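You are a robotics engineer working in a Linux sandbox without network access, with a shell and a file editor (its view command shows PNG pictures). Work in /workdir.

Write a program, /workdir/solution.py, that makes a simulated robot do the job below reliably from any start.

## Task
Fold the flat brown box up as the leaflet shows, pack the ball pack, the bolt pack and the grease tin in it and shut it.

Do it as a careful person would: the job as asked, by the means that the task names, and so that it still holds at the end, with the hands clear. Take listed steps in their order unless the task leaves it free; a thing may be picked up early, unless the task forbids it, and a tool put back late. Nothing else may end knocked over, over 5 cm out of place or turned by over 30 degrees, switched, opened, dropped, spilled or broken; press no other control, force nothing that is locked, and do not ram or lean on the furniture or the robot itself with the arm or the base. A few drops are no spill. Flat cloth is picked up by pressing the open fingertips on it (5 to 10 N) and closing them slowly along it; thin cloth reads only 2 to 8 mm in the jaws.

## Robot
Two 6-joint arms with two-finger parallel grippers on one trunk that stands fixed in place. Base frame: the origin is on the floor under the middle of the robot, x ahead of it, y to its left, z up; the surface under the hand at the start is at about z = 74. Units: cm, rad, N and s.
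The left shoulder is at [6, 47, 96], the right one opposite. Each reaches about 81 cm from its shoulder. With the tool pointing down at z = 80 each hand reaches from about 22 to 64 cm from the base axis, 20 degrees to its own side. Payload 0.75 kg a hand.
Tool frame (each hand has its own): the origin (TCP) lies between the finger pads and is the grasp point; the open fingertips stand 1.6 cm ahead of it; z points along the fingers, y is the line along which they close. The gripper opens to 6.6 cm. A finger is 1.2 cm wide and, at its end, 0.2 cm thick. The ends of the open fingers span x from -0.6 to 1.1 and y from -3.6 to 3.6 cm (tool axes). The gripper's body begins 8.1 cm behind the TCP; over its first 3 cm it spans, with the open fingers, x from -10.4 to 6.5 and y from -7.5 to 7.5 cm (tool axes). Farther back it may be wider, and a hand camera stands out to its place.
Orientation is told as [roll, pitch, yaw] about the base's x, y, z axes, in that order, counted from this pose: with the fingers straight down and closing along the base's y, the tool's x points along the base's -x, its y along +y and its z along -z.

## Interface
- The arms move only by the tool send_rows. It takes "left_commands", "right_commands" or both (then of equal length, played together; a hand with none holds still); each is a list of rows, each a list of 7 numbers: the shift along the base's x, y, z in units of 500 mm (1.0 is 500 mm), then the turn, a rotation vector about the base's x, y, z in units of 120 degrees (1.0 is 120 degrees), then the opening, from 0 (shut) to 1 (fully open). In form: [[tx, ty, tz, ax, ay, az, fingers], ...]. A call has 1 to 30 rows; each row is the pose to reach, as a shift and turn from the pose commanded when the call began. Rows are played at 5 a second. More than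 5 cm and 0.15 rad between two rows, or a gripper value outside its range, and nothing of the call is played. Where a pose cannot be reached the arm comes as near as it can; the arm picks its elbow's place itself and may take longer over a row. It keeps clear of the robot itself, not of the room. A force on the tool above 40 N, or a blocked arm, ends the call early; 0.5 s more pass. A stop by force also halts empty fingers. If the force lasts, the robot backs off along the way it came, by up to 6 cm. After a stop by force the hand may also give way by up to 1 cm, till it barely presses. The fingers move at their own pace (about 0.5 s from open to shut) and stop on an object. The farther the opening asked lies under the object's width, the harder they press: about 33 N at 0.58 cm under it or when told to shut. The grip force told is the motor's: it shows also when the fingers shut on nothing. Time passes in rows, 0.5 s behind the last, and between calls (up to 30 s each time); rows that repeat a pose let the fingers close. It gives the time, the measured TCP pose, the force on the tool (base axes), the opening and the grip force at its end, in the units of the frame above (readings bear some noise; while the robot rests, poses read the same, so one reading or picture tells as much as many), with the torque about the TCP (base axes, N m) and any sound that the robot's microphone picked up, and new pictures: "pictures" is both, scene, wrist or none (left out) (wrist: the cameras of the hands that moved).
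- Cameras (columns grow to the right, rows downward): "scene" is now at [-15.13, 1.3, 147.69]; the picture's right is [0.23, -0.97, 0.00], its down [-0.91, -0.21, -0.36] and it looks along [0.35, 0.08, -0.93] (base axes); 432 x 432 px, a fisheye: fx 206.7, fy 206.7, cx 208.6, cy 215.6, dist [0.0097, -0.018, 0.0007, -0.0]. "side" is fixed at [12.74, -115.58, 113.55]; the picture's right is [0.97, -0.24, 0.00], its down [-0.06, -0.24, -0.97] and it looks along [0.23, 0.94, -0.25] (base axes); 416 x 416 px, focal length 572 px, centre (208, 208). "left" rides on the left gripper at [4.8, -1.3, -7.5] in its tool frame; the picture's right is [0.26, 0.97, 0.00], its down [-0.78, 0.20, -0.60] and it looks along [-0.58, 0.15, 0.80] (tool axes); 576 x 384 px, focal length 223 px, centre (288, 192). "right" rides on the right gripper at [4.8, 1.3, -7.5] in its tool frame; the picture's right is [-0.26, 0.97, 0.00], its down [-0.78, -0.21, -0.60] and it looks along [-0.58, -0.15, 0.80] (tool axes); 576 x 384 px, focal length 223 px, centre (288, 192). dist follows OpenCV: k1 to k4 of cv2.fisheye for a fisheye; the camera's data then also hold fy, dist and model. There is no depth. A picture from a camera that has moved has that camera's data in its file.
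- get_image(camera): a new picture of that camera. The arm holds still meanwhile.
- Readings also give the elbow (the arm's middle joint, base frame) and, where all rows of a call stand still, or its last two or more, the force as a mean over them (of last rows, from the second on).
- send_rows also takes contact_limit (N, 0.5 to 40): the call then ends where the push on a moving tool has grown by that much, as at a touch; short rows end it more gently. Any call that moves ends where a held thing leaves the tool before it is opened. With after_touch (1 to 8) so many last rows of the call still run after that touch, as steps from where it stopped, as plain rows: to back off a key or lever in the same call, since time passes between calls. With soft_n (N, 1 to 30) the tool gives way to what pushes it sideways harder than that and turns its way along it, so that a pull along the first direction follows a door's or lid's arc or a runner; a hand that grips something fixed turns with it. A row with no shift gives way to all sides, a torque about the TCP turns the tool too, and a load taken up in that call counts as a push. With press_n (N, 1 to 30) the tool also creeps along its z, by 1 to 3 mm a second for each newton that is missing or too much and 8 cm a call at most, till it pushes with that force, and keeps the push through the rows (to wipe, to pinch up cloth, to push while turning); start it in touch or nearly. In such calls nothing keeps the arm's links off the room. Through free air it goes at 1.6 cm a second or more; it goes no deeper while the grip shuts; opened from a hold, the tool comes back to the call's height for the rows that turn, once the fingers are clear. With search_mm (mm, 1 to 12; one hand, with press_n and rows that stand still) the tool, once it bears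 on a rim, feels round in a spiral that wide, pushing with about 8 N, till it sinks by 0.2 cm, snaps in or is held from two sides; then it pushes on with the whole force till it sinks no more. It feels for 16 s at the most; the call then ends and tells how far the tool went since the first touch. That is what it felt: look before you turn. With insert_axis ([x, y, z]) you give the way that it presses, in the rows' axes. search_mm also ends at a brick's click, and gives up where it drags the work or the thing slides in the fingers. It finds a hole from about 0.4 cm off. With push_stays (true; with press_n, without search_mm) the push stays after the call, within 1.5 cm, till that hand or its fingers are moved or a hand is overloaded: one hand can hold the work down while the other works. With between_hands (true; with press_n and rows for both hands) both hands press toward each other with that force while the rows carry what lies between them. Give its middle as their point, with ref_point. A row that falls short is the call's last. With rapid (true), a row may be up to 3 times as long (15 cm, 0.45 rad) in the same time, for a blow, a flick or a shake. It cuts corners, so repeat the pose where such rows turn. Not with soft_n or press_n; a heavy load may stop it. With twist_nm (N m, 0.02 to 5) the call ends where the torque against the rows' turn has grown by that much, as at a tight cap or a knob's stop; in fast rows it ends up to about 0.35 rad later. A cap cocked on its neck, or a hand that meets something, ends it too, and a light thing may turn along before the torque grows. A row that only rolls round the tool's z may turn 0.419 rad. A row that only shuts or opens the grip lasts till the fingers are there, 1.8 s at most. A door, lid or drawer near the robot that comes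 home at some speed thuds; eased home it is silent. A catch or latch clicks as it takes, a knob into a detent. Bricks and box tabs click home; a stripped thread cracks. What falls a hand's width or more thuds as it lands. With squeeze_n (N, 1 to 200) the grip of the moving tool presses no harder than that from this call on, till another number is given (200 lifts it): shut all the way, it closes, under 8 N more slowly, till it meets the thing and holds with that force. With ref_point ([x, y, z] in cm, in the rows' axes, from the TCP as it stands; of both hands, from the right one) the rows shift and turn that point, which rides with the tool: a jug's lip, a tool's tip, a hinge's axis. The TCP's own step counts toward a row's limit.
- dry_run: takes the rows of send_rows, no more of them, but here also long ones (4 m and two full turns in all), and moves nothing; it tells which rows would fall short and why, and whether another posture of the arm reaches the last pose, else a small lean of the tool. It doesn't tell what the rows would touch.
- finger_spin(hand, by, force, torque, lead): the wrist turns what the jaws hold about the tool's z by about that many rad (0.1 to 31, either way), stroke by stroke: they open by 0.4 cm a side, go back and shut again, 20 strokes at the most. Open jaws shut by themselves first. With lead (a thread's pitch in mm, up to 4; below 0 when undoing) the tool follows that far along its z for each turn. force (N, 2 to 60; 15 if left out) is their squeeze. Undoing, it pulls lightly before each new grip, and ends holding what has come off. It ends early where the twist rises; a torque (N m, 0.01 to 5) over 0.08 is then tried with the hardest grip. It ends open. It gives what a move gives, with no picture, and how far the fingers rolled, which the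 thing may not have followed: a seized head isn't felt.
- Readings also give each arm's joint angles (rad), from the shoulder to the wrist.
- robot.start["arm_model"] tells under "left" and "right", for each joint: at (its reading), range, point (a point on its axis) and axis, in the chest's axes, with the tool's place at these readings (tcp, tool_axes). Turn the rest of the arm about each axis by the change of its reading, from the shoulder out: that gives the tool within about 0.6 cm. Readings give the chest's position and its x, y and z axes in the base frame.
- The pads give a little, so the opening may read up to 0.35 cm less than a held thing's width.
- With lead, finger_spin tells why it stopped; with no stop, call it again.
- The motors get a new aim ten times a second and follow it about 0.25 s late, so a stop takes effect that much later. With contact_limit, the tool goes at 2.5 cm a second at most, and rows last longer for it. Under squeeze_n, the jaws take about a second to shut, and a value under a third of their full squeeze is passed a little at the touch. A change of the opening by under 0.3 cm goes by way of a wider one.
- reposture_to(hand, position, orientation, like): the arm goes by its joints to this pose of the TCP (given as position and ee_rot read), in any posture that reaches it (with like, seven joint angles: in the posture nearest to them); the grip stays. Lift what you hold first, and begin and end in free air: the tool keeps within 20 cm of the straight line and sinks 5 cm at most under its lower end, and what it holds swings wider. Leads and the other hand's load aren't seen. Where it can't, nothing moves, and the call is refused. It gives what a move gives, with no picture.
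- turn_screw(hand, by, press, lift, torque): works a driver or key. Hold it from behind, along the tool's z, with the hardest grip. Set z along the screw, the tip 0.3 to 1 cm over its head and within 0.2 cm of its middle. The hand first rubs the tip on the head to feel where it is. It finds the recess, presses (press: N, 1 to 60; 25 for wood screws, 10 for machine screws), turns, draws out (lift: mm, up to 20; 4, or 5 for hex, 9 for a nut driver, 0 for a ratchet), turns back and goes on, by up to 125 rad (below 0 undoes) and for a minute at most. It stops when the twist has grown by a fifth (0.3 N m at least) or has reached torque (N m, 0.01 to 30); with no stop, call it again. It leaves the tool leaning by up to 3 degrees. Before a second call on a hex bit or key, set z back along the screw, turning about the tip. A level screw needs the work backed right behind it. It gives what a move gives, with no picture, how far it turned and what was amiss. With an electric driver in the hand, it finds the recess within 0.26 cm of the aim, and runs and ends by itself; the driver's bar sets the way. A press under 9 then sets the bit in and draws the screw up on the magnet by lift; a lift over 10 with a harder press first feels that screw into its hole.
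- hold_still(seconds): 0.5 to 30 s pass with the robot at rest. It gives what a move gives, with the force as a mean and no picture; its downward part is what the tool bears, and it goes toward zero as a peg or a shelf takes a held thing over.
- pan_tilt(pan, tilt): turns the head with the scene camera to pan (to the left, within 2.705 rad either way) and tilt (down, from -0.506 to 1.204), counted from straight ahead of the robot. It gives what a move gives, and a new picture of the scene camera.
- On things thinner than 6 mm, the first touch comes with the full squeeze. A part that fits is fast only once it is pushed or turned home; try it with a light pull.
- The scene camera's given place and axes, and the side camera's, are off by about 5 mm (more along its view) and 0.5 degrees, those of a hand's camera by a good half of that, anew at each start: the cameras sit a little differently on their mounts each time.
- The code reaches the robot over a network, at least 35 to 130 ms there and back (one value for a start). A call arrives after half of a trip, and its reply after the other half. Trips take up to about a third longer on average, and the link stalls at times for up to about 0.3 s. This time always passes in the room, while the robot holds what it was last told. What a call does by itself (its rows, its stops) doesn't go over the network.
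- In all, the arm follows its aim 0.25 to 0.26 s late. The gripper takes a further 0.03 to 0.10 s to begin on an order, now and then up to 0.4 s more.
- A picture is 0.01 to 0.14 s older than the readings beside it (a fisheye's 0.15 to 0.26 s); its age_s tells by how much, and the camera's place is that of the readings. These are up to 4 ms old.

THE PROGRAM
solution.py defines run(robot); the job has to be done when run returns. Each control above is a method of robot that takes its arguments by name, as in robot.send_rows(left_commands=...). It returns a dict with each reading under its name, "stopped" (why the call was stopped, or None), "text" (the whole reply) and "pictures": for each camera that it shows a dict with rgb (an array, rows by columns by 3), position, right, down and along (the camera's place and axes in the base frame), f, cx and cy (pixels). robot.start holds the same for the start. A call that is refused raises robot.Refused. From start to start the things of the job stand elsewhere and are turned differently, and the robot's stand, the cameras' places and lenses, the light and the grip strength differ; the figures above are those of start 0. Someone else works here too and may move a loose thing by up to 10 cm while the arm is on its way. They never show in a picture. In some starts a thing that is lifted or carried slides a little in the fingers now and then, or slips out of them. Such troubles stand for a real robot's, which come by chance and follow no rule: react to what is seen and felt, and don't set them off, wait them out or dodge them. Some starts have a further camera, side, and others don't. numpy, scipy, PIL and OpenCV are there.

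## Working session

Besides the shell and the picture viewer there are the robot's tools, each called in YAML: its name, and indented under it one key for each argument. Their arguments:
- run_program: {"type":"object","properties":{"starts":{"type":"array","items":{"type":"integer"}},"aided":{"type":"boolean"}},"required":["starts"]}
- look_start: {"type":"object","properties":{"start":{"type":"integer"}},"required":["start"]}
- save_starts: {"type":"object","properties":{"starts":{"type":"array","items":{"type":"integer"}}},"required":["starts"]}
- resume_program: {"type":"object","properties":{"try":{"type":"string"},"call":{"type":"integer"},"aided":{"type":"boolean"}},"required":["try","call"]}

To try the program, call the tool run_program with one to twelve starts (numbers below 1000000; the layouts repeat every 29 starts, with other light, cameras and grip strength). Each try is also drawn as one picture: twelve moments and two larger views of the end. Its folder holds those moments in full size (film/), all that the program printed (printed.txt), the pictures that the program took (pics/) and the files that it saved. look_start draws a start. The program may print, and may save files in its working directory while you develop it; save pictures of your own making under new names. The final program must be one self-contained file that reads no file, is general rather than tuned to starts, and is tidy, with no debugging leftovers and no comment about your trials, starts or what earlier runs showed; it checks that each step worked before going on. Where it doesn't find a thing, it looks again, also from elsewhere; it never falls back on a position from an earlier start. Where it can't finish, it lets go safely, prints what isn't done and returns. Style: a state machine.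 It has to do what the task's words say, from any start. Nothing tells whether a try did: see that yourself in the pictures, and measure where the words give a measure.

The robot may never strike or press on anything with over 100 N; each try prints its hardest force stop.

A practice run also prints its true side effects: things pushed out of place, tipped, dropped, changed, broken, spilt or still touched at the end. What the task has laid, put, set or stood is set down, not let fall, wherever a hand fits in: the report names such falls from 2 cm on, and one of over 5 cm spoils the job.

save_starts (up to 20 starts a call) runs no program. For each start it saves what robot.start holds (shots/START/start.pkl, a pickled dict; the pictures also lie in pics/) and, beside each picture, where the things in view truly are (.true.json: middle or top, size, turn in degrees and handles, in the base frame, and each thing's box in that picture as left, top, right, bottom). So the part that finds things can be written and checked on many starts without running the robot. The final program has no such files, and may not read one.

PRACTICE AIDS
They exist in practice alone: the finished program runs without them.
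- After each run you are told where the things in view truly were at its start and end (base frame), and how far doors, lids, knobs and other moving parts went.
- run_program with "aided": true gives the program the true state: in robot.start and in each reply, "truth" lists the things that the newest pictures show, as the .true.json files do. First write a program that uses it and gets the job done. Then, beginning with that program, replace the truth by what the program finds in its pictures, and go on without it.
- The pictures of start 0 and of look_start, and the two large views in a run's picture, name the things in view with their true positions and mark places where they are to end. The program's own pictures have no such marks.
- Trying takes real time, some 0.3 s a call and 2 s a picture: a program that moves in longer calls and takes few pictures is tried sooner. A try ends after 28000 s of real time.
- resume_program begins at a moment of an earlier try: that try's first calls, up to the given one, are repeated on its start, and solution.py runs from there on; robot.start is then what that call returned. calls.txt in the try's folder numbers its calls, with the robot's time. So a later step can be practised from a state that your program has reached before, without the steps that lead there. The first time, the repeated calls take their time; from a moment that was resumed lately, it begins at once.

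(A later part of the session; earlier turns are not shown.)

```bash
cd /workdir; cat src/a_geom.py src/b_arm.py
```

```text
import re
from collections import Counter
from contextlib import suppress
from functools import partial
from itertools import product

import cv2
import numpy as np
from scipy.linalg import block_diag
from scipy.ndimage import map_coordinates
from scipy.spatial.transform import Rotation

TABLE = 74.0
HANDS = ("left", "right")
X, Y, Z = np.eye(3)


# ---------------------------------------------------------------- geometry (cm)

def vec(*values):
    return np.array(values, float)


def unit(v):
    return v / np.maximum(np.linalg.norm(v, axis=-1, keepdims=True), 1e-9)


def spin(axis, angle):
    """Rotation matrix about a unit axis, in radians."""
    x, y, z = axis
    k = np.array([[0, -z, y], [z, 0, -x], [-y, x, 0]], float)
    return np.eye(3) + np.sin(angle) * k + (1 - np.cos(angle)) * k @ k


def turn(axis, degrees):
    return spin(axis, np.radians(degrees))


def rotvec(matrix):
    return Rotation.from_matrix(matrix).as_rotvec()


def matrix(vector):
    return Rotation.from_rotvec(vector).as_matrix()


def polar(radius, degrees):
    return radius * np.cos(np.radians(degrees)), radius * np.sin(np.radians(degrees))


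# ---------------------------------------------------------------- the blank
# Box frame: origin on the table under the middle of the box floor, y toward the
# front wall, x toward the far side wall. Outlines run anticlockwise on the flat blank.

CARD = 0.28
SIDE_X, SIDE_Y, END_Y, WALL = 8.65, 7.8, 8.15, 5.3
LID_X, LID_Y, FLAP_Y, INNER_END = 8.17, -13.45, -28.75, 19.2


def mirror_x(outline):
    return [(-x, y) for x, y in reversed(outline)]


def mirror_y(outline):
    return [(x, -y) for x, y in reversed(outline)]


def symmetric(half):
    return half + mirror_x(half)


SIDE = [(SIDE_X, -SIDE_Y), (13.95, -SIDE_Y), (13.95, SIDE_Y), (SIDE_X, SIDE_Y)]
EAR = [(8.95, SIDE_Y), (13.75, SIDE_Y), (13.75, 11.9), (12.75, 13.75), (8.95, 13.75)]
WING = [(LID_X, -27.8), (12.45, -26.3), (12.45, -19.2), (11.6, -16.9), (10.35, -15.2), (9.2, -14.25), (LID_X, -14.0)]
PANELS = {  # name: parent, a point on the crease, the crease's axis, outline
    "floor": (None, (0, 0), X, symmetric([(SIDE_X, -END_Y), (SIDE_X, END_Y)])),
    "far side": ("floor", (SIDE_X, 0), -Y, SIDE),
    "near side": ("floor", (-SIDE_X, 0), Y, mirror_x(SIDE)),
    "far front ear": ("far side", (0, SIDE_Y), X, EAR),
    "near front ear": ("near side", (0, SIDE_Y), X, mirror_x(EAR)),
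    "far back ear": ("far side", (0, -SIDE_Y), -X, mirror_y(EAR)),
    "near back ear": ("near side", (0, -SIDE_Y), -X, mirror_x(mirror_y(EAR))),
    "front wall": ("floor", (0, END_Y), X, symmetric([(SIDE_X, END_Y), (SIDE_X, 13.45)])),
    "wall top": ("front wall", (0, 13.45), X, symmetric([(8.3, 13.45), (8.3, 14.15)])),
    "inner wall": ("wall top", (0, 14.15), X, symmetric([(8.22, 14.15), (8.22, INNER_END)])),
    "back wall": ("floor", (0, -END_Y), -X, symmetric([(SIDE_X, LID_Y), (SIDE_X, -END_Y)])),
    "lid": ("back wall", (0, LID_Y), -X, symmetric([(LID_X, FLAP_Y), (LID_X, LID_Y)])),
    "far wing": ("lid", (LID_X, 0), -Y, WING),
    "near wing": ("lid", (-LID_X, 0), Y, mirror_x(WING)),
    "flap": ("lid", (0, FLAP_Y), -X, symmetric([(6.5, -33.05), (7.6, FLAP_Y)])),
}
NAMES = list(PANELS)
CREASES = NAMES[1:]
END_NAMES = {1: "far", -1: "near"}
OUTLINES = [np.array([(x, y, 0) for x, y in PANELS[name][3]], float) for name in NAMES]


def carries(crease, panel):
    """Whether the panel moves when that crease is folded."""
    return panel is not None and (panel == crease or carries(crease, PANELS[panel][0]))


def edge_samples(spacing=0.5):
    """Points along all panel edges: the point, its outward normal and its panel's number."""
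    found = []
    for number, outline in enumerate(OUTLINES):
        for a, b in zip(outline, np.roll(outline, -1, 0)):
            count = int(np.linalg.norm(b - a) / spacing)
            found += [(a + (b - a) * (k + 0.5) / count, np.cross(unit(b - a), Z), number) for k in range(count)]
    return [np.array(column) for column in zip(*found)]


def face_samples(spacing=0.6):
    """Points spread over all panels: the point and its panel's number."""
    found = [(vec(x, y, 0), number) for number, outline in enumerate(OUTLINES)
             for x in np.arange(*np.sort(outline[:, 0])[[0, -1]], spacing) for y in np.arange(*np.sort(outline[:, 1])[[0, -1]], spacing)
             if cv2.pointPolygonTest(outline[:, :2].astype(np.float32), (float(x), float(y)), True) > 0.4]
    return [np.array(column) for column in zip(*found)]


EDGE_POINTS, EDGE_NORMALS, EDGE_PANELS = edge_samples()
FACE_POINTS, FACE_PANELS = face_samples()
CARRIES = np.array([[carries(crease, panel) for crease in CREASES] for panel in NAMES])


def panel_poses(place, angles):
    """Rotations and shifts that take the flat panels to the base frame."""
    rotations, shifts = [spin(Z, place[2])], [vec(place[0], place[1], TABLE + CARD / 2)]
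    for name, angle in zip(CREASES, angles):
        parent, point, axis, _ = PANELS[name]
        k, fold, point = NAMES.index(parent), spin(axis, angle), vec(*point, 0)
        rotations.append(rotations[k] @ fold)
        shifts.append(shifts[k] + rotations[k] @ (point - fold @ point))
    return np.array(rotations), np.array(shifts)


def first_card(poses, eye, targets):
    """How far each ray from the eye goes till it meets card; 1 is the way to its target."""
    nearest = np.full(len(targets), np.inf)
    for rotation, shift, outline in zip(*poses, OUTLINES):
        start, rays = (eye - shift) @ rotation, (targets - eye) @ rotation
        way = -start[2] / np.where(np.abs(rays[:, 2]) < 1e-9, 1e-9, rays[:, 2])
        offset = (start + way[:, None] * rays)[:, None] - outline
        sides = np.roll(outline, -1, 0) - outline
        inside = (sides[:, 0] * offset[..., 1] >= sides[:, 1] * offset[..., 0]).all(1)
        nearest = np.where(inside & (way > 0), np.minimum(nearest, way), nearest)
    return nearest


# ---------------------------------------------------------------- the arms

UPPER_ARM, FOREARM, HAND = vec(6, 0, 30), vec(0, 0, 30), vec(0, 0, 20)
TOOL_DOWN = np.diag([-1.0, 1.0, -1.0])
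TIP = vec(0.38, 0, 1.55)  # between the fingertips, tool frame
OPEN = 6.6
FRICTION_LAG = vec(0.0053, 0.0115, 0.007, 0.002, 0.0013, 0.004)  # rad; the shoulder's goes with its load
SAG = vec(0, 0.0054, 0.001, 0, 0.004, 0)  # rad per N m of the hand's weight
STIFFNESS = vec(80, 250, 200, 25, 120, 25)  # N m per rad


class Goal:
    """Where a hand's fingertips are to be, how wide, and the force they are to exert."""

    def __init__(self, tip, rotation, width, push=(0, 0, 0)):
        self.tip, self.rotation, self.width, self.push = vec(*tip), rotation, width, vec(*push)

    def toward(self, other, part):
        rotation = matrix(part * rotvec(other.rotation @ self.rotation.T)) @ self.rotation
        return Goal(self.tip + part * (other.tip - self.tip), rotation,
                    self.width + part * (other.width - self.width), self.push + part * (other.push - self.push))


class Arm:
    """Turns goals into rows, making up for the joints' offsets, friction, sag and softness."""

    def __init__(self, name, reading):
        self.name = name
        self.side = 1 if name == "left" else -1
        self.offsets, self.stretch = np.zeros(6), np.zeros(3)
        self.lag, self.load = FRICTION_LAG, np.ones(6)
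        self.doubt = np.diag(np.square(np.r_[np.zeros(6), 0.2 * FRICTION_LAG]))
        self.read(reading)
        self.goal = Goal(*self.true_tip(), min(self.width, OPEN))
        self.restart()

    def forward(self, q):
        """TCP, tool axes, Jacobian and joint places."""
        roll = -self.side * Z
        point, rotation, axes, points = vec(6, 47 * self.side, 96), np.eye(3), [], []
        for axis, angle, link in zip((roll, Y, Y, roll, Y, roll), q, (0 * Z, UPPER_ARM, FOREARM, 0 * Z, 0 * Z, HAND)):
            axes.append(rotation @ axis)
            points.append(point)
            rotation = rotation @ spin(axis, angle)
            point = point + rotation @ link
        axes, points = np.array(axes), np.array(points)
        return point, rotation, np.vstack([np.cross(axes, point - points).T, axes.T]), points

    def inverse(self, point, rotation, q):
        scale = vec(1, 1, 1, 20, 20, 20)
        for _ in range(25):
            at, axes, jacobian, _ = self.forward(q)
            error = scale * np.r_[point - at, rotvec(rotation @ axes.T)]
            if np.linalg.norm(error) < 0.003:
                break
            jacobian = scale[:, None] * jacobian
            step = np.linalg.solve(jacobian.T @ jacobian + 0.5 * np.eye(6), jacobian.T @ error)
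            q = q + step * min(1, 0.3 / max(np.abs(step).max(), 1e-9))
            q[2] = max(q[2], 0.3)
        return q

    def read(self, reading):
        self.position = vec(*reading[self.name + "_position"])
        self.axes = Rotation.from_euler("xyz", reading[self.name + "_ee_rot"]).as_matrix() @ TOOL_DOWN
        self.width = reading[self.name + "_grip_width"]
        self.force = vec(*reading[self.name + "_ft_force"])
        self.q = self.inverse(self.position, self.axes, np.delete(reading[self.name + "_joint angles"], 2))

    def restart(self):
        """Takes the command to be what holds the arm where it stands."""
        self.command = Goal(*self.forward(self.q - self.give(self.q, 0 * Z)[0])[:2], self.goal.width)
        self.goal = Goal(*self.true_tip(), self.goal.width)
        self.wanted = self.learnt_at = self.q
        self.lead, self.bias = np.zeros(6), np.zeros(6)
        self.doubt[:6, :6] += np.diag(np.square([0.6] * 3 + [0.02] * 3))

    def true_tip(self, q=None):
        point, rotation = self.forward((self.q if q is None else q) + self.offsets)[:2]
        return point + rotation @ (self.stretch + TIP), rotation

    def reach(self, tip, rotation):
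        """How far the wrist would be from the shoulder."""
        return np.linalg.norm(tip - rotation @ (TIP + HAND) - vec(6, 47 * self.side, 96))

    def present(self):
        """The last goal, as it stands with what is now known of the arm."""
        return Goal(*self.true_tip(self.wanted), self.goal.width, self.goal.push)

    def give(self, q, push):
        """How far the joints sink under the hand's weight, and yield to a push of the fingertips."""
        _, rotation, jacobian, _ = self.forward(q)

        def torque(lever, force):
            return jacobian.T @ np.r_[force, np.cross(rotation @ lever, force)] / 100

        return SAG * torque(-12 * Z, -9 * Z), -torque(TIP, push) / STIFFNESS

    def aim(self, goal):
        """The command that takes the arm on to this goal."""
        true = self.inverse(goal.tip - goal.rotation @ (self.stretch + TIP), goal.rotation, self.wanted + self.offsets)
        q = true - self.offsets
        self.lead = np.clip(self.lead + 6 * (q - self.wanted) / FRICTION_LAG, -1, 1)
        self.wanted, self.goal = q, goal
        point, rotation, jacobian, _ = self.forward(q)
        sag, strain = self.give(q, goal.push)
        self.load[1] = max(abs(sag[1] + 0.6 * strain[1]) / 0.022, 0.25)
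        twist = jacobian @ (self.lead * self.load * self.lag - sag - strain) - np.r_[self.bias[:3], rotation @ self.bias[3:]]
        return Goal(point + twist[:3], matrix(twist[3:]) @ rotation, goal.width)

    def rows(self, commands):
        origin, self.command = self.command, commands[-1]
        return [[float(v) for v in (*(c.tip - origin.tip) / 50, *rotvec(c.rotation @ origin.rotation.T) / np.radians(120),
                                    np.clip(c.width / OPEN, 0, 1))] for c in commands]

    def learn(self):
        """After a move through free air: learns the command's bias and the joints' lag from where the arm came to rest."""
        point, rotation, jacobian, _ = self.forward(self.wanted)
        error = np.r_[self.position - point, rotvec(self.axes @ rotation.T)]
        drift = 0.6 + 2 * np.linalg.norm(self.q - self.learnt_at)
        self.doubt[:6, :6] += np.diag(np.square(drift * vec(0.08, 0.08, 0.08, 0.003, 0.003, 0.003)))
        stuck = jacobian * self.lag * np.where(np.abs(self.lead) < 1, 0.7, 0.15)
        effect = np.c_[block_diag(np.eye(3), rotation), -jacobian * self.lead * self.load]
        noise = stuck @ stuck.T + np.diag(np.square([0.03] * 3 + [0.002] * 3))
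        spread = effect @ self.doubt @ effect.T + noise
        gain = self.doubt @ effect.T @ np.linalg.inv(spread) / max(error @ np.linalg.solve(spread, error) / 12, 1)
        self.bias, self.lag = self.bias + gain[:6] @ error, np.clip(self.lag + gain[6:] @ error, 0, 2 * FRICTION_LAG)
        self.doubt = self.doubt - gain @ effect @ self.doubt
        self.wanted = self.learnt_at = self.q

    def spheres(self):
        """Balls that cover the arm, as rows of x, y, z and radius."""
        point, rotation, _, joints = self.forward(self.q + self.offsets)
        chain = [(joints[1], joints[2], 5.0), (joints[2], joints[4], 4.5), (joints[4], point - 10 * rotation[:, 2], 4.5)]
        balls = [(*(a + (b - a) * t), radius) for a, b, radius in chain for t in np.linspace(0, 1, 8)]
        half = self.width / 2
        parts = [(0, y, -8.5, 3.2) for y in (-6, -3, 0, 3, 6)] + [(-8.5, 0, -12, 3.8), (-5, 0, -13, 2.5), (5, 0, -8, 2.5)]
        parts += [(0.2, s * (half + out), z, radius) for s in (-1, 1)
                  for out, z, radius in ((0.2, 0.8, 1.1), (0.6, -0.8, 1.7), (1.1, -2.6, 2.4), (1.5, -4.8, 3.2))]
        return np.array(balls + [(*(point + rotation @ (self.stretch + part[:3])), part[3]) for part in np.array(parts)])
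```

```bash
cd /workdir; cat src/c_track.py
```

```text
# ---------------------------------------------------------------- seeing the box

class Camera:
    """A picture with its camera's place."""

    def __init__(self, picture):
        self.picture = picture
        self.eye = vec(*picture["position"])
        self.axes = np.column_stack([picture[key] for key in ("right", "down", "along")])
        self.f = picture["f"]

    def move(self, pivot, rotation, shift):
        self.eye, self.axes = pivot + rotation @ (self.eye - pivot) + shift, rotation @ self.axes

    def project(self, points):
        """Pixel columns and rows, counted from the middle of the first pixel."""
        local, p = (points - self.eye) @ self.axes, self.picture
        if p.get("model") == "fisheye":
            radius = np.maximum(np.hypot(local[..., 0], local[..., 1]), 1e-9)
            angle = np.arctan2(radius, local[..., 2])
            scale = angle * np.polyval([*p["dist"][::-1], 1], angle ** 2) / radius
        else:
            scale = 1 / np.maximum(local[..., 2], 0.05)
        return local[..., :2] * scale[..., None] * (p["f"], p.get("fy", p["f"])) + (p["cx"] - 0.5, p["cy"] - 0.5)

    def plan_view(self, xs, ys, height):
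        """The picture as it would look from above on a level plane; rows go with x, columns with y."""
        points = np.stack(np.broadcast_arrays(xs[:, None], ys[None], height), -1)
        pixels = self.project(points).astype(np.float32)
        return cv2.remap(self.picture["rgb"], pixels[..., 0], pixels[..., 1], cv2.INTER_LINEAR)


def brownness(rgb):
    rgb = rgb.astype(np.float32) + 10
    return np.log(rgb[..., 0] / rgb[..., 2])


class View:
    """A picture's feature maps, with the state of the arms when it was taken."""

    def __init__(self, name, picture, arms):
        self.name, self.picture = name, picture
        smooth = cv2.GaussianBlur(picture["rgb"].astype(np.float32), (0, 0), 0.6)
        self.brown, self.light = brownness(smooth), np.log(smooth.mean(2) + 10)
        self.covered = np.zeros(self.brown.shape, np.uint8)
        self.blockers = np.vstack([arm.spheres() for hand, arm in arms.items() if hand != name])
        if name in arms:
            arm = self.arm = arms[name]
            self.q, self.width = arm.q, arm.width
            self.cover_fingers()

    def cover_fingers(self):
        camera = Camera(self.picture)
        point, rotation = self.arm.forward(self.q)[:2]
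        for s in (-1, 1):
            corners = vec(*[(x, s * (self.width / 2 + y), z) for x, y, z in FINGER])
            hull = cv2.convexHull(np.clip(camera.project(point + corners @ rotation.T), -3000, 3000).astype(np.int32))
            cv2.fillConvexPoly(self.covered, hull, 1)
        self.covered = cv2.dilate(self.covered, np.ones((15, 15), np.uint8))

    def shows(self, camera, points):
        """Which points lie in the picture with no arm before them."""
        distance = np.linalg.norm(points - camera.eye, axis=1, keepdims=True)
        balls = self.blockers[:, :3] - camera.eye
        ahead = (points - camera.eye) / distance @ balls.T
        along = np.clip(ahead, 0, distance)
        clear = ((balls ** 2).sum(1) - 2 * along * ahead + along ** 2 > self.blockers[:, 3] ** 2).all(1)
        pixels = camera.project(points)
        return clear & ((pixels > 2) & (pixels < vec(*self.brown.shape[::-1]) - 3)).all(1)

    def profiles(self, image, pixels, normals, offsets, order=1, outside=np.nan):
        at = pixels[:, None] + offsets[None, :, None] * normals[:, None]
        return map_coordinates(image, [at[..., 1], at[..., 0]], order=order, cval=outside)

    def steps(self, image, pixels, normals, reach):
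        """How much the image falls across each normal, at offsets within the reach; NaN where it is covered."""
        offsets = np.arange(-reach - 1.5, reach + 1.6, 0.5)
        values = self.profiles(image, pixels, normals, offsets)
        values[self.profiles(self.covered, pixels, normals, offsets, 0, 1) > 0] = np.nan
        return values[:, :-6] - values[:, 6:], offsets[3:-3]


FINGER = [(x, y, z) for z, xs, ys in ((1.55, (-0.15, 0.9), (0, 0.15)), (-3.0, (-2.2, 2.2), (0.3, 2.35)),
                                      (-4.7, (-2.9, 2.9), (0.4, 2.7))) for x in xs for y in ys]
FINGER_EDGES = [((0.88, 0, 1.55), (-0.12, 0, 1.55)), ((-0.12, 0, 1.55), (-0.72, 0.1, 0.05)),
                ((0.88, 0.1, 1.55), (1.18, 0.83, 0.05))]


def peaks(strength, offsets):
    """The place and height of each profile's highest peak."""
    strength = np.nan_to_num(strength)
    best, height = strength.argmax(1), strength.max(1)
    near = np.abs(np.arange(len(offsets)) - best[:, None]) < 5
    weight = np.clip(strength - 0.5 * height[:, None], 0, None) * near
    inside = (best > 0) & (best < len(offsets) - 1)
    return (weight * offsets).sum(1) / np.maximum(weight.sum(1), 1e-9), height * inside


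class Tracker:
    """Kalman filter over the box's place and creases and the errors of the arms and cameras."""

    PLACE, ANGLES, SCENE, JITTER = slice(0, 3), slice(3, 17), slice(17, 23), slice(47, 53)
    JOINTS = {"left": slice(23, 29), "right": slice(35, 41)}
    STRETCH = {"left": slice(29, 32), "right": slice(41, 44)}
    MOUNT = {"left": slice(32, 35), "right": slice(44, 47)}

    def __init__(self, arms):
        self.arms = arms
        self.x = np.zeros(53)
        self.x[0] = 40
        self.half_brown = dict.fromkeys((*HANDS, "scene"), 0.3)  # for each camera, the shade between card and table
        arm = [0.02, 0.015, 0.015, 0.05, 0.04, 0.04] + [0.15, 0.15, 0.4] + [0.3] * 3
        self.cov = np.diag(np.square([2, 2, 0.1] + [0.002] * 14 + [0.5] * 3 + [0.01] * 3 + 2 * arm + [0.1] * 6))

    @property
    def origin(self):
        return vec(self.x[0], self.x[1], TABLE)

    @property
    def axes(self):
        return spin(Z, self.x[2])

    def angle(self, crease):
        return np.degrees(self.x[3 + CREASES.index(crease)])

    def angles(self, supposed):
        """All creases' angles in radians, with some supposed to stand otherwise."""
        return [np.radians(supposed[name]) if name in supposed else angle for name, angle in zip(CREASES, self.x[self.ANGLES])]

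    def poses(self, supposed=()):
        return panel_poses(self.x[self.PLACE], self.angles(supposed))

    def point(self, panel, flat, supposed=()):
        """Where a point of the flat blank is, in the box's frame."""
        rotations, shifts = self.poses(supposed)
        return (rotations[NAMES.index(panel)] @ flat + shifts[NAMES.index(panel)] - self.origin) @ self.axes

    def reset(self, index, value, spread):
        self.x[index] = value
        self.cov[index, :] = self.cov[:, index] = 0
        self.cov[index, index] = spread ** 2

    def expect(self, crease, degrees, spread):
        self.reset(3 + CREASES.index(crease), np.radians(degrees), np.radians(spread))

    def loosen(self, shift, degrees):
        """The box may have moved by about that much."""
        self.cov[self.PLACE, self.PLACE] += np.diag(np.square([shift, shift, np.radians(degrees)]))

    def camera(self, view):
        """The view's camera at its true place, and the twist (about the origin) that each state gives it."""
        camera, x = Camera(view.picture), self.x
        twists = np.zeros((len(x), 6))

        def free(part, pivot):
            camera.move(pivot, matrix(x[part][3:]), x[part][:3])
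            twists[part] = np.block([[np.eye(3), np.zeros((3, 3))], [np.cross(pivot, np.eye(3)), np.eye(3)]])

        if view.name == "scene":
            free(self.SCENE, camera.eye)
            return camera, twists
        hand = view.name
        read, read_axes = view.arm.forward(view.q)[:2]
        true, axes, jacobian, joints = view.arm.forward(view.q + x[self.JOINTS[hand]])
        camera.move(read, axes @ read_axes.T, true - read + axes @ (x[self.STRETCH[hand]] + x[self.MOUNT[hand]]))
        twists[self.JOINTS[hand]] = np.c_[np.cross(joints, jacobian[3:].T), jacobian[3:].T]
        twists[self.STRETCH[hand], :3] = twists[self.MOUNT[hand], :3] = axes.T
        free(self.JITTER, true)
        return camera, twists

    def edges(self, view, camera, poses):
        """The card's edges that the camera can see: points, panels, pixels, outward normals, and whether card lies behind."""
        rotations, shifts = poses[0][EDGE_PANELS], poses[1][EDGE_PANELS]
        points = np.einsum("nij,nj->ni", rotations, EDGE_POINTS) + shifts
        outward, face = np.einsum("nij,nj->ni", rotations, EDGE_NORMALS), rotations[:, :, 2]
        distance = np.linalg.norm(points - camera.eye, axis=1, keepdims=True)
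        sight = (points - camera.eye) / distance
        across = unit(np.cross(np.cross(face, outward), sight))
        across *= np.sign((across * outward).sum(1, keepdims=True))
        seen = np.abs((face * sight).sum(1)) > 0.12
        seen &= first_card(poses, camera.eye, points - 0.05 * outward) > 1 - 0.5 / distance[:, 0]
        points = points + face * np.sign((across * face).sum(1, keepdims=True)) * CARD / 2
        beyond = first_card(poses, camera.eye, points + across * np.maximum(3 * distance / camera.f, 0.3))
        seen &= beyond > 1 + 1.0 / distance[:, 0]
        seen &= view.shows(camera, points)
        pixels = camera.project(points)
        tangent = camera.project(points + 0.05 * np.cross(face, outward)) - pixels
        normals = unit(tangent[:, ::-1] * (1, -1))
        normals *= np.sign((normals * (camera.project(points + 0.05 * across) - pixels)).sum(1, keepdims=True))
        return points[seen], EDGE_PANELS[seen], pixels[seen], normals[seen], np.isfinite(beyond[seen])

    def sensitivity(self, camera, twists, poses, points, panels, normals):
        """Pixels that each edge point moves along its normal, per unit of each state."""
        pixels = camera.project(points)
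        slope = np.stack([((camera.project(points + 0.01 * e) - pixels) * normals).sum(1) / 0.01 for e in np.eye(3)], 1)
        twists = -twists
        twists[0, :3], twists[1, :3], twists[2] = X, Y, np.r_[np.cross(self.origin, Z), Z]
        for k, name in enumerate(CREASES, 1):
            axis, point = poses[0][k] @ PANELS[name][2], poses[0][k] @ vec(*PANELS[name][1], 0) + poses[1][k]
            twists[2 + k] = np.r_[np.cross(point, axis), axis]
        rates = np.c_[slope, np.cross(points, slope)] @ twists.T
        rates[:, self.ANGLES] *= CARRIES[panels]
        return rates, np.linalg.norm(slope, axis=1)

    def update(self, view):
        """Fits the model to the card's outline. Returns 1 if the picture fits, -1 if it doesn't, 0 if it shows too little."""
        for k, spread in zip(range(47, 53), [0.1] * 3 + [0.005] * 3):
            self.reset(k, 0, spread)
        prior, precision = self.x.copy(), np.linalg.inv(self.cov)
        cov, expected, count = self.cov, 0, 0
        for shrink in (1, 0.7, 0.45, 0.3, 0.18, 0.1, 0, 0):
            (camera, twists), poses = self.camera(view), self.poses()
            points, panels, pixels, normals, on_card = self.edges(view, camera, poses)
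            points, panels, pixels, normals = (a[~on_card] for a in (points, panels, pixels, normals))
            if len(points) < 10:
                break
            rates, scale = self.sensitivity(camera, twists, poses, points, panels, normals)
            reach = np.clip(3 * shrink * np.sqrt(((rates @ self.cov) * rates).sum(1)), 2 + 0.2 * scale, 45)
            steps, offsets = view.steps(view.brown, pixels, normals, np.ceil(reach.max()))
            shown = np.isfinite(steps[:, len(offsets) // 2])
            miss, height = peaks(steps * np.clip(1.5 - np.abs(offsets) / reach[:, None], 0, 1), offsets)
            found = shown & (height > 0.12)
            noise = np.hypot(0.5, 0.12 * scale)
            tolerance = np.maximum(noise, reach / 4)
            state = self.x
            for _ in range(5):
                residual = miss - rates @ (state - self.x)
                weight = found / (1 + (residual / tolerance) ** 2) ** 2 / (2 * np.hypot(noise, shrink * reach / 4)) ** 2
                cov = np.linalg.inv(precision + rates.T @ (weight[:, None] * rates))
                state = prior + cov @ rates.T @ (weight * (miss + rates @ (self.x - prior)))
            self.x = state
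            expected, count = shown.sum(), (found & (np.abs(residual) < 2 * noise)).sum()
        if count < max(expected / 2, 20):
            self.x = prior
        else:
            self.cov = (cov + cov.T) / 2
            self.half_brown[view.name] = np.median(view.profiles(view.brown, pixels + miss[:, None] * normals, normals, np.zeros(1))[found])
        for hand, arm in self.arms.items():
            arm.offsets, arm.stretch = self.x[self.JOINTS[hand]].copy(), self.x[self.STRETCH[hand]].copy()
        return 1 if count >= max(expected / 2, 20) else -int(expected >= 30 and count < 0.4 * expected)

    def favours(self, first, second, *views):
        """Of the places where two sets of crease angles would look different, the share that looks like the first."""
        votes = np.concatenate([self.votes(view, first, second) for view in views])
        return (votes.sum() + 3) / (len(votes) + 6)

    def votes(self, view, first, second):
        camera, guesses = self.camera(view)[0], [self.poses(first), self.poses(second)]
        panels = FACE_PANELS[CARRIES[FACE_PANELS][:, [CREASES.index(name) for name in {**first, **second}]].any(1)]
        points = np.vstack([np.einsum("nij,nj->ni", rotations[panels], FACE_POINTS[np.isin(FACE_PANELS, panels)]) + shifts[panels]
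                            for rotations, shifts in guesses])
        points = points[view.shows(camera, points)]
        columns, rows = np.round(camera.project(points)).astype(int).T
        card = [np.isfinite(first_card(poses, camera.eye, points)) for poses in guesses]
        telling = (card[0] != card[1]) & (view.covered[rows, columns] == 0)
        agrees = (view.brown[rows, columns] > self.half_brown[view.name]) == card[0]
        return agrees[telling]

    def find_mount(self, view):
        """Finds how a hand's camera sits on its mount from where the open fingertips show."""
        point, rotation = view.arm.forward(view.q)[:2]
        ends = vec(*[[(x, s * (view.width / 2 + y), z) for x, y, z in edge] for s in (-1, 1) for edge in FINGER_EDGES])
        parts = np.linspace(0.2, 0.8, 7)[:, None, None]
        points = (ends[:, 0] + parts * (ends[:, 1] - ends[:, 0])).reshape(-1, 3)
        tangents = np.tile(ends[:, 1] - ends[:, 0], (len(parts), 1))
        middles = np.c_[np.full(len(points), 0.3), np.sign(points[:, 1]) * (view.width / 2 + 0.4), np.zeros(len(points))]
        camera, shift = Camera(view.picture), np.zeros(3)

        def pixels(local):
            return camera.project(point + (local - shift) @ rotation.T)

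        for reach in (14, 8, 4, 3):
            at = pixels(points)
            normals = unit((pixels(points + 0.05 * tangents) - at)[:, ::-1] * (1, -1))
            normals *= np.sign((normals * (at - pixels(middles))).sum(1, keepdims=True))
            offsets = np.arange(-reach - 1, reach + 1.1, 0.5)
            values = np.exp(view.profiles(view.light, at, normals, offsets))
            miss, height = peaks(values[:, 4:] - values[:, :-4], offsets[2:-2])
            rates = np.stack([((pixels(points - 0.01 * e) - at) * normals).sum(1) / 0.01 for e in np.eye(3)], 1)
            step = np.zeros(3)
            for _ in range(5):
                weight = (height > 15) / (1 + ((miss - rates @ step) / (reach / 3)) ** 2)
                step = np.linalg.solve(rates.T @ (weight[:, None] * rates) + 10 * np.eye(3), rates.T @ (weight * miss) - 10 * shift)
            shift = shift + step
        if np.mean((height > 15) & (np.abs(miss) < 1.5)) < 0.6:
            return False
        for k, value in enumerate(shift):
            self.reset(self.MOUNT[view.name].start + k, value, 0.05)
        return True

    def search(self, view, turns, stands):
        """Searches the table for the box's shape, turned by these angles and with its creases in one of these stands. Returns whether it shows."""
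        cell, span = 0.5, 36
        camera = self.camera(view)[0]
        xs, ys = np.arange(25 - span, 60 + span, cell), np.arange(-35 - span, 20 + span, cell)
        plan = camera.plan_view(xs, ys, TABLE + CARD)
        brown = brownness(plan)
        table = (xs[:, None] > 25) & (xs[:, None] < 65) & (np.abs(ys + 10) < 40) & (plan.max(2) > 70)
        low, high = np.percentile(brown[table], (25, 94))
        evidence = np.clip((brown - (low + high) / 2) / (high - low + 1e-6) * 4, -1, 1) * (plan.max(2) > 70) * (xs[:, None] > 23)
        found = []
        for stand, yaw in product(stands, self.x[2] + np.radians(turns)):
            shape = np.zeros((int(2 * span / cell) + 1,) * 2, np.float32)
            for rotation, shift, outline in zip(*panel_poses((*self.x[:2], yaw), self.angles(stand)), OUTLINES):
                rays = outline @ rotation.T + shift - camera.eye
                shadow = camera.eye + rays * (TABLE + CARD / 2 - camera.eye[2]) / rays[:, 2:]
                cv2.fillConvexPoly(shape, np.round(((shadow - self.origin)[:, 1::-1] + span) / cell).astype(np.int32), 1)
            shape = 2 * shape - cv2.dilate(shape, np.ones((9, 9), np.uint8))
            _, score, _, (column, row) = cv2.minMaxLoc(cv2.matchTemplate(evidence.astype(np.float32), shape, cv2.TM_CCORR))
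            found.append((score / np.abs(shape).sum(), (xs[row] + span, ys[column] + span, yaw), stand))
        score, place, stand = max(found, key=lambda match: match[0])
        if score > 0.4:
            self.x[self.PLACE] = place
            self.loosen(1.0, 3)
            for crease, degrees in stand.items():
                self.expect(crease, degrees, 7)
        return score > 0.4
```

```bash
cd /workdir; cat src/d_rig.py src/e_items.py src/g_run.py
```

```text
# ---------------------------------------------------------------- moving and looking

class Trouble(Exception):
    """A step did not go as planned."""


def require(condition, otherwise):
    if not condition:
        raise Trouble(otherwise)


def hand_axes(yaw, toward_y=0, toward_x=0):
    """A hand pointing down, turned by yaw, with its body then leaning toward +y and +x (degrees)."""
    return turn(Y, toward_x) @ turn(X, -toward_y) @ turn(Z, yaw) @ TOOL_DOWN


def item_axes(yaw, lean):
    """A hand pointing down and turned by yaw, leaning about the line of its jaws toward its camera."""
    return turn(Z, yaw) @ hand_axes(0, 0, -lean)


def divide(moments, step, swing, settle=False):
    """Fills in between the moments, each a goal for every hand, so that no hand goes farther than a step or a swing."""
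    filled = []
    for before, after in zip(moments, moments[1:]):
        count = int(np.ceil(max(max(np.linalg.norm(b.tip - a.tip) / step, np.linalg.norm(rotvec(b.rotation @ a.rotation.T)) / swing, 1e-3)
                                for a, b in zip(before, after))))
        filled += [[a.toward(b, (n + 1) / count) for a, b in zip(before, after)] for n in range(count)]
        if settle and count > 2:
            filled.append(after)
    return filled


class Rig:
    """Both arms, the cameras and what is known of the box."""

    def __init__(self, robot):
        self.robot = robot
        self.arms = {hand: Arm(hand, robot.start) for hand in HANDS}
        self.box = Tracker(self.arms)
        self.clicks = 0

    def at(self, tip, rotation, width=OPEN, push=(0, 0, 0)):
        """A goal given in the box's frame."""
        axes = self.box.axes
        return Goal(self.box.origin + axes @ tip, axes @ rotation, width, axes @ push)

    def tip(self, hand):
        """Where a hand's fingertips are, in the box's frame."""
        return (self.arms[hand].true_tip()[0] - self.box.origin) @ self.box.axes

    def take(self, reply):
        for arm in self.arms.values():
            arm.read(reply)
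        self.clicks += reply["text"].count("click")
        return reply

    def move(self, paths, step=3.5, rest=0, free=False, laden=False, **options):
        """Plays each hand's list of goals, together. Free moves end in the air, where the arm's lag can be learnt.

        Card that springs off the fingers stops a call like a dropped thing does; unless the hand is laden, the move goes on.
        """
        arms = [self.arms[hand] for hand in paths]
        count = max(map(len, paths.values()))
        corners = [[path[min(k, len(path) - 1)] for path in paths.values()] for k in range(count)]
        goals = divide([[arm.present() for arm in arms]] + corners, step, 0.125, free)
        aims = [[arm.aim(goal) for arm, goal in zip(arms, moment)] for moment in goals + goals[-1:] * rest]
        commands = divide([[arm.command for arm in arms]] + aims, 4.9, 0.147)
        shortfalls = []
        for first in range(0, len(commands), 30):
            rows = {arm.name + "_commands": arm.rows(track) for arm, track in zip(arms, zip(*commands[first:first + 30]))}
            reply = self.take(self.robot.send_rows(**rows, **options, pictures="none"))
            shortfalls += map(float, re.findall(r"short by ([\d.]+) cm", reply["text"]))
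            if stop := reply["stopped"]:
                pushing = {hand: [arm.present()] for hand, arm in self.arms.items() if arm.goal.push.any()}
                for arm in self.arms.values():
                    arm.restart()
                require("left the tool" in stop and not laden, stop)
                played = min(first + int(re.search(r"row (\d+)", stop)[1]), len(goals))
                return self.move(pushing | dict(zip(paths, zip(*goals[played - 1:]))), step, rest, free and not pushing, **options)
        require(max(shortfalls, default=0) < 1.5, "a hand fell short")
        if free and not shortfalls:
            for hand in paths:
                self.arms[hand].learn()

    def grip(self, hand, width):
        goal = self.arms[hand].present()
        self.move({hand: [Goal(goal.tip, goal.rotation, width, goal.push)]}, rest=2)

    def rise(self, *hands_and_height):
        """The hands stop pushing and go straight up."""
        *hands, height = hands_and_height
        starts = {hand: self.arms[hand].present() for hand in hands}
        self.move({hand: [Goal(start.tip + up * Z, start.rotation, start.width) for up in (0, 0.7, height)] for hand, start in starts.items()},
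                  rest=1, free=True)

    def wait(self, seconds):
        self.take(self.robot.hold_still(seconds=seconds))

    def view(self, camera):
        return View(camera, self.robot.get_image(camera=camera)["pictures"][camera], self.arms)

    def look(self, *hands, shift=0.3, degrees=1):
        """Brings what is known of the box up to date; it may have moved by about that much."""
        self.box.loosen(shift, degrees)
        fits = [self.box.update(self.view(hand)) for hand in hands]
        require(max(fits) > 0 or min(fits) == 0 or self.box.update(self.view("scene")) > 0, "the box isn't where it was")

# ---------------------------------------------------------------- seeing the table and the things to pack

ITEM_HEIGHT, GRIP_HEIGHT = 2.0, 0.6
WITHIN_REACH = ((20, 65), (-7, 47))  # of the left hand, in x and y


class Item:
    """A thing to pack: its top is a rim of one colour round a white label."""

    def __init__(self, name, tint, size, label, berth):
        self.name, self.tint, self.size, self.label, self.berth = name, tint, vec(*size), vec(*label), vec(*berth, CARD)
        self.round = size[0] == size[1]
        self.centre, self.yaw = None, 0.0

    def template(self, cell, yaw):
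        """Weights that reward colour on the rim and punish it on the label and round the thing."""
        steps = np.arange(-int(5 / cell), int(5 / cell) + 1) * cell
        local = np.stack(np.meshgrid(steps, steps, indexing="ij"), -1) @ turn(Z, yaw)[:2, :2]

        def beyond(size):
            return np.linalg.norm(local, axis=-1) - size[0] / 2 if self.round else (np.abs(local) - size / 2).max(-1)

        label, body = beyond(self.label), beyond(self.size)
        parts = ((label > 0) & (body < 0), 1), ((label < 0) & (label > -1), -1), ((body > 1.0) & (body < 2.0), -0.9)
        return sum(weight * part / part.sum() for part, weight in parts).astype(np.float32)

    def find(self, camera, near=None, floor=0.0):
        """Searches the table or the box's floor, near a point or all over. Returns whether the thing shows there."""
        bounds, cell, enough = (WITHIN_REACH, 0.15, 0.26) if near is None else (near[:2, None] + (-6, 6), 0.1, 0.2)
        xs, ys = (np.arange(low - 5, high + 5, cell) for low, high in bounds)
        plan = camera.plan_view(xs, ys, TABLE + floor + ITEM_HEIGHT).astype(np.float32)
        logs = np.log(plan + 25)
        table = (plan.max(2) > 70) & (brownness(plan) < 0.3)
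        if table.any():
            logs -= np.median(logs[table], 0)
        colour = np.clip(self.tint(*np.moveaxis(logs, 2, 0)), 0, None) * (plan.max(2) > 35)
        evidence = np.tanh(colour / 0.25).astype(np.float32)
        best = enough
        for yaw in [0] if self.round else np.arange(-90, 90, 4):
            template = self.template(cell, yaw)
            _, score, _, (column, row) = cv2.minMaxLoc(cv2.matchTemplate(evidence, template, cv2.TM_CCORR))
            if score > best:
                best, self.yaw = score, float(yaw)
                self.centre = vec(xs[row + len(template) // 2], ys[column + len(template) // 2], TABLE + floor)
        return best > enough


def things_to_pack():
    return [Item("ball pack", lambda r, g, b: np.minimum(b - g, (b - r) / 2), (5.4, 3.8), (4.65, 3.1), (-3.0, 2.7)),
            Item("bolt pack", lambda r, g, b: g - np.maximum(r, b), (5.6, 3.4), (4.85, 2.75), (3.1, 2.7)),
            Item("grease tin", lambda r, g, b: (r - g - 1.5 * np.abs(g - b)) / 2, (5.4, 5.4), (3.8, 3.8), (0, -3.5))]


class Table:
    """The table's near and left edges, and where it is bare, from a picture of the scene."""

    CELL = 0.4

    def __init__(self, camera):
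        self.xs, self.ys = np.arange(14, 70, self.CELL), np.arange(-2, 56, self.CELL)
        plan = cv2.GaussianBlur(camera.plan_view(self.xs, self.ys, TABLE).astype(np.float32), (0, 0), 0.8)
        plan /= np.median(plan[(self.xs > 33) & (self.xs < 58)][:, (self.ys > 18) & (self.ys < 32)])
        along_x, along_y = (np.abs(np.roll(plan, 2, k) - np.roll(plan, -2, k)).max(2) for k in (0, 1))
        self.left = self.first_edge(self.ys, np.percentile(along_y[(self.xs > 33) & (self.xs < 58)], 40, 0), self.ys > 25)
        stretch = (self.ys > self.left - 24) & (self.ys < self.left - 2)
        self.near = self.first_edge(self.xs[::-1], np.percentile(along_x[:, stretch], 40, 1)[::-1], self.xs[::-1] < 38)
        self.room = cv2.distanceTransform((np.hypot(along_x, along_y) < 0.25).astype(np.uint8), cv2.DIST_L2, 5) * self.CELL

    @staticmethod
    def first_edge(places, steps, allowed):
        for k in np.flatnonzero(allowed[:-4]):
            if steps[k] > 0.07 and steps[k] == steps[k:k + 4].max():
                return places[k]
        raise Trouble("an edge of the table doesn't show")

    def bare_spots(self, radius):
        """Points of the table that have nothing within that radius."""
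        x, y = np.meshgrid(self.xs, self.ys, indexing="ij")
        bare = (self.room > radius) & (x > self.near + radius) & (y < self.left - radius)
        return np.c_[x[bare], y[bare], np.full(bare.sum(), TABLE)]


# ---------------------------------------------------------------- the state machine

TRIES = 4


def states_of(job):
    """The states in their order, each with its action and the state to go back to when it fails."""
    actions = {
        "find the box": job.survey,
        "clear the way": job.make_room,
        "fold up the far side": partial(job.raise_side, 1),
        "fold up the near side": partial(job.raise_side, -1),
        "fold in the back ears": job.fold_back_ears,
        "clear the way again": job.make_room,
        "fold in the front ears": job.fold_front_ears,
        "fold up the front wall": job.raise_front,
        "roll the front wall over the ears": job.roll_over,
        "lock its tabs": job.lock_tabs,
        "fold the far wing": partial(job.fold_wing, 1),
        "fold the near wing": partial(job.fold_wing, -1),
        "fold the flap": job.fold_flap,
        "raise the lid": job.raise_lid,
        **{f"pack the {item.name}": partial(job.pack, item) for item in job.items},
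        "tip the lid over": job.tip_lid,
        "tuck in the wings": job.tuck_wings,
        "tuck in the flap": job.tuck_flap,
        "press the lid shut": job.press_shut,
        "take the hands away": partial(job.park, *HANDS),
    }
    back_to = {"lock its tabs": "roll the front wall over the ears", "tuck in the wings": "tip the lid over",
               "press the lid shut": "tuck in the flap"}
    return {state: (action, back_to.get(state, state)) for state, action in actions.items()}


def run(robot):
    job = Job(robot)
    states, failures = states_of(job), Counter()
    order = [*states, "done"]
    state, lost = order[0], False
    while state != "done":
        action, fallback = states[state]
        try:
            if lost and state != order[0]:
                job.find_again()
            action()
            state, lost = order[order.index(state) + 1], False
        except (Trouble, robot.Refused) as trouble:
            print(f"Trouble in '{state}': {trouble}")
            failures[state] += 1
            with suppress(robot.Refused):
                job.let_go()
            if failures[state] == TRIES:
                print("Not done:", ", ".join(order[order.index(state):-2]))
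                return
            state, lost = fallback, True
    print("The box is folded, packed and shut.")
```

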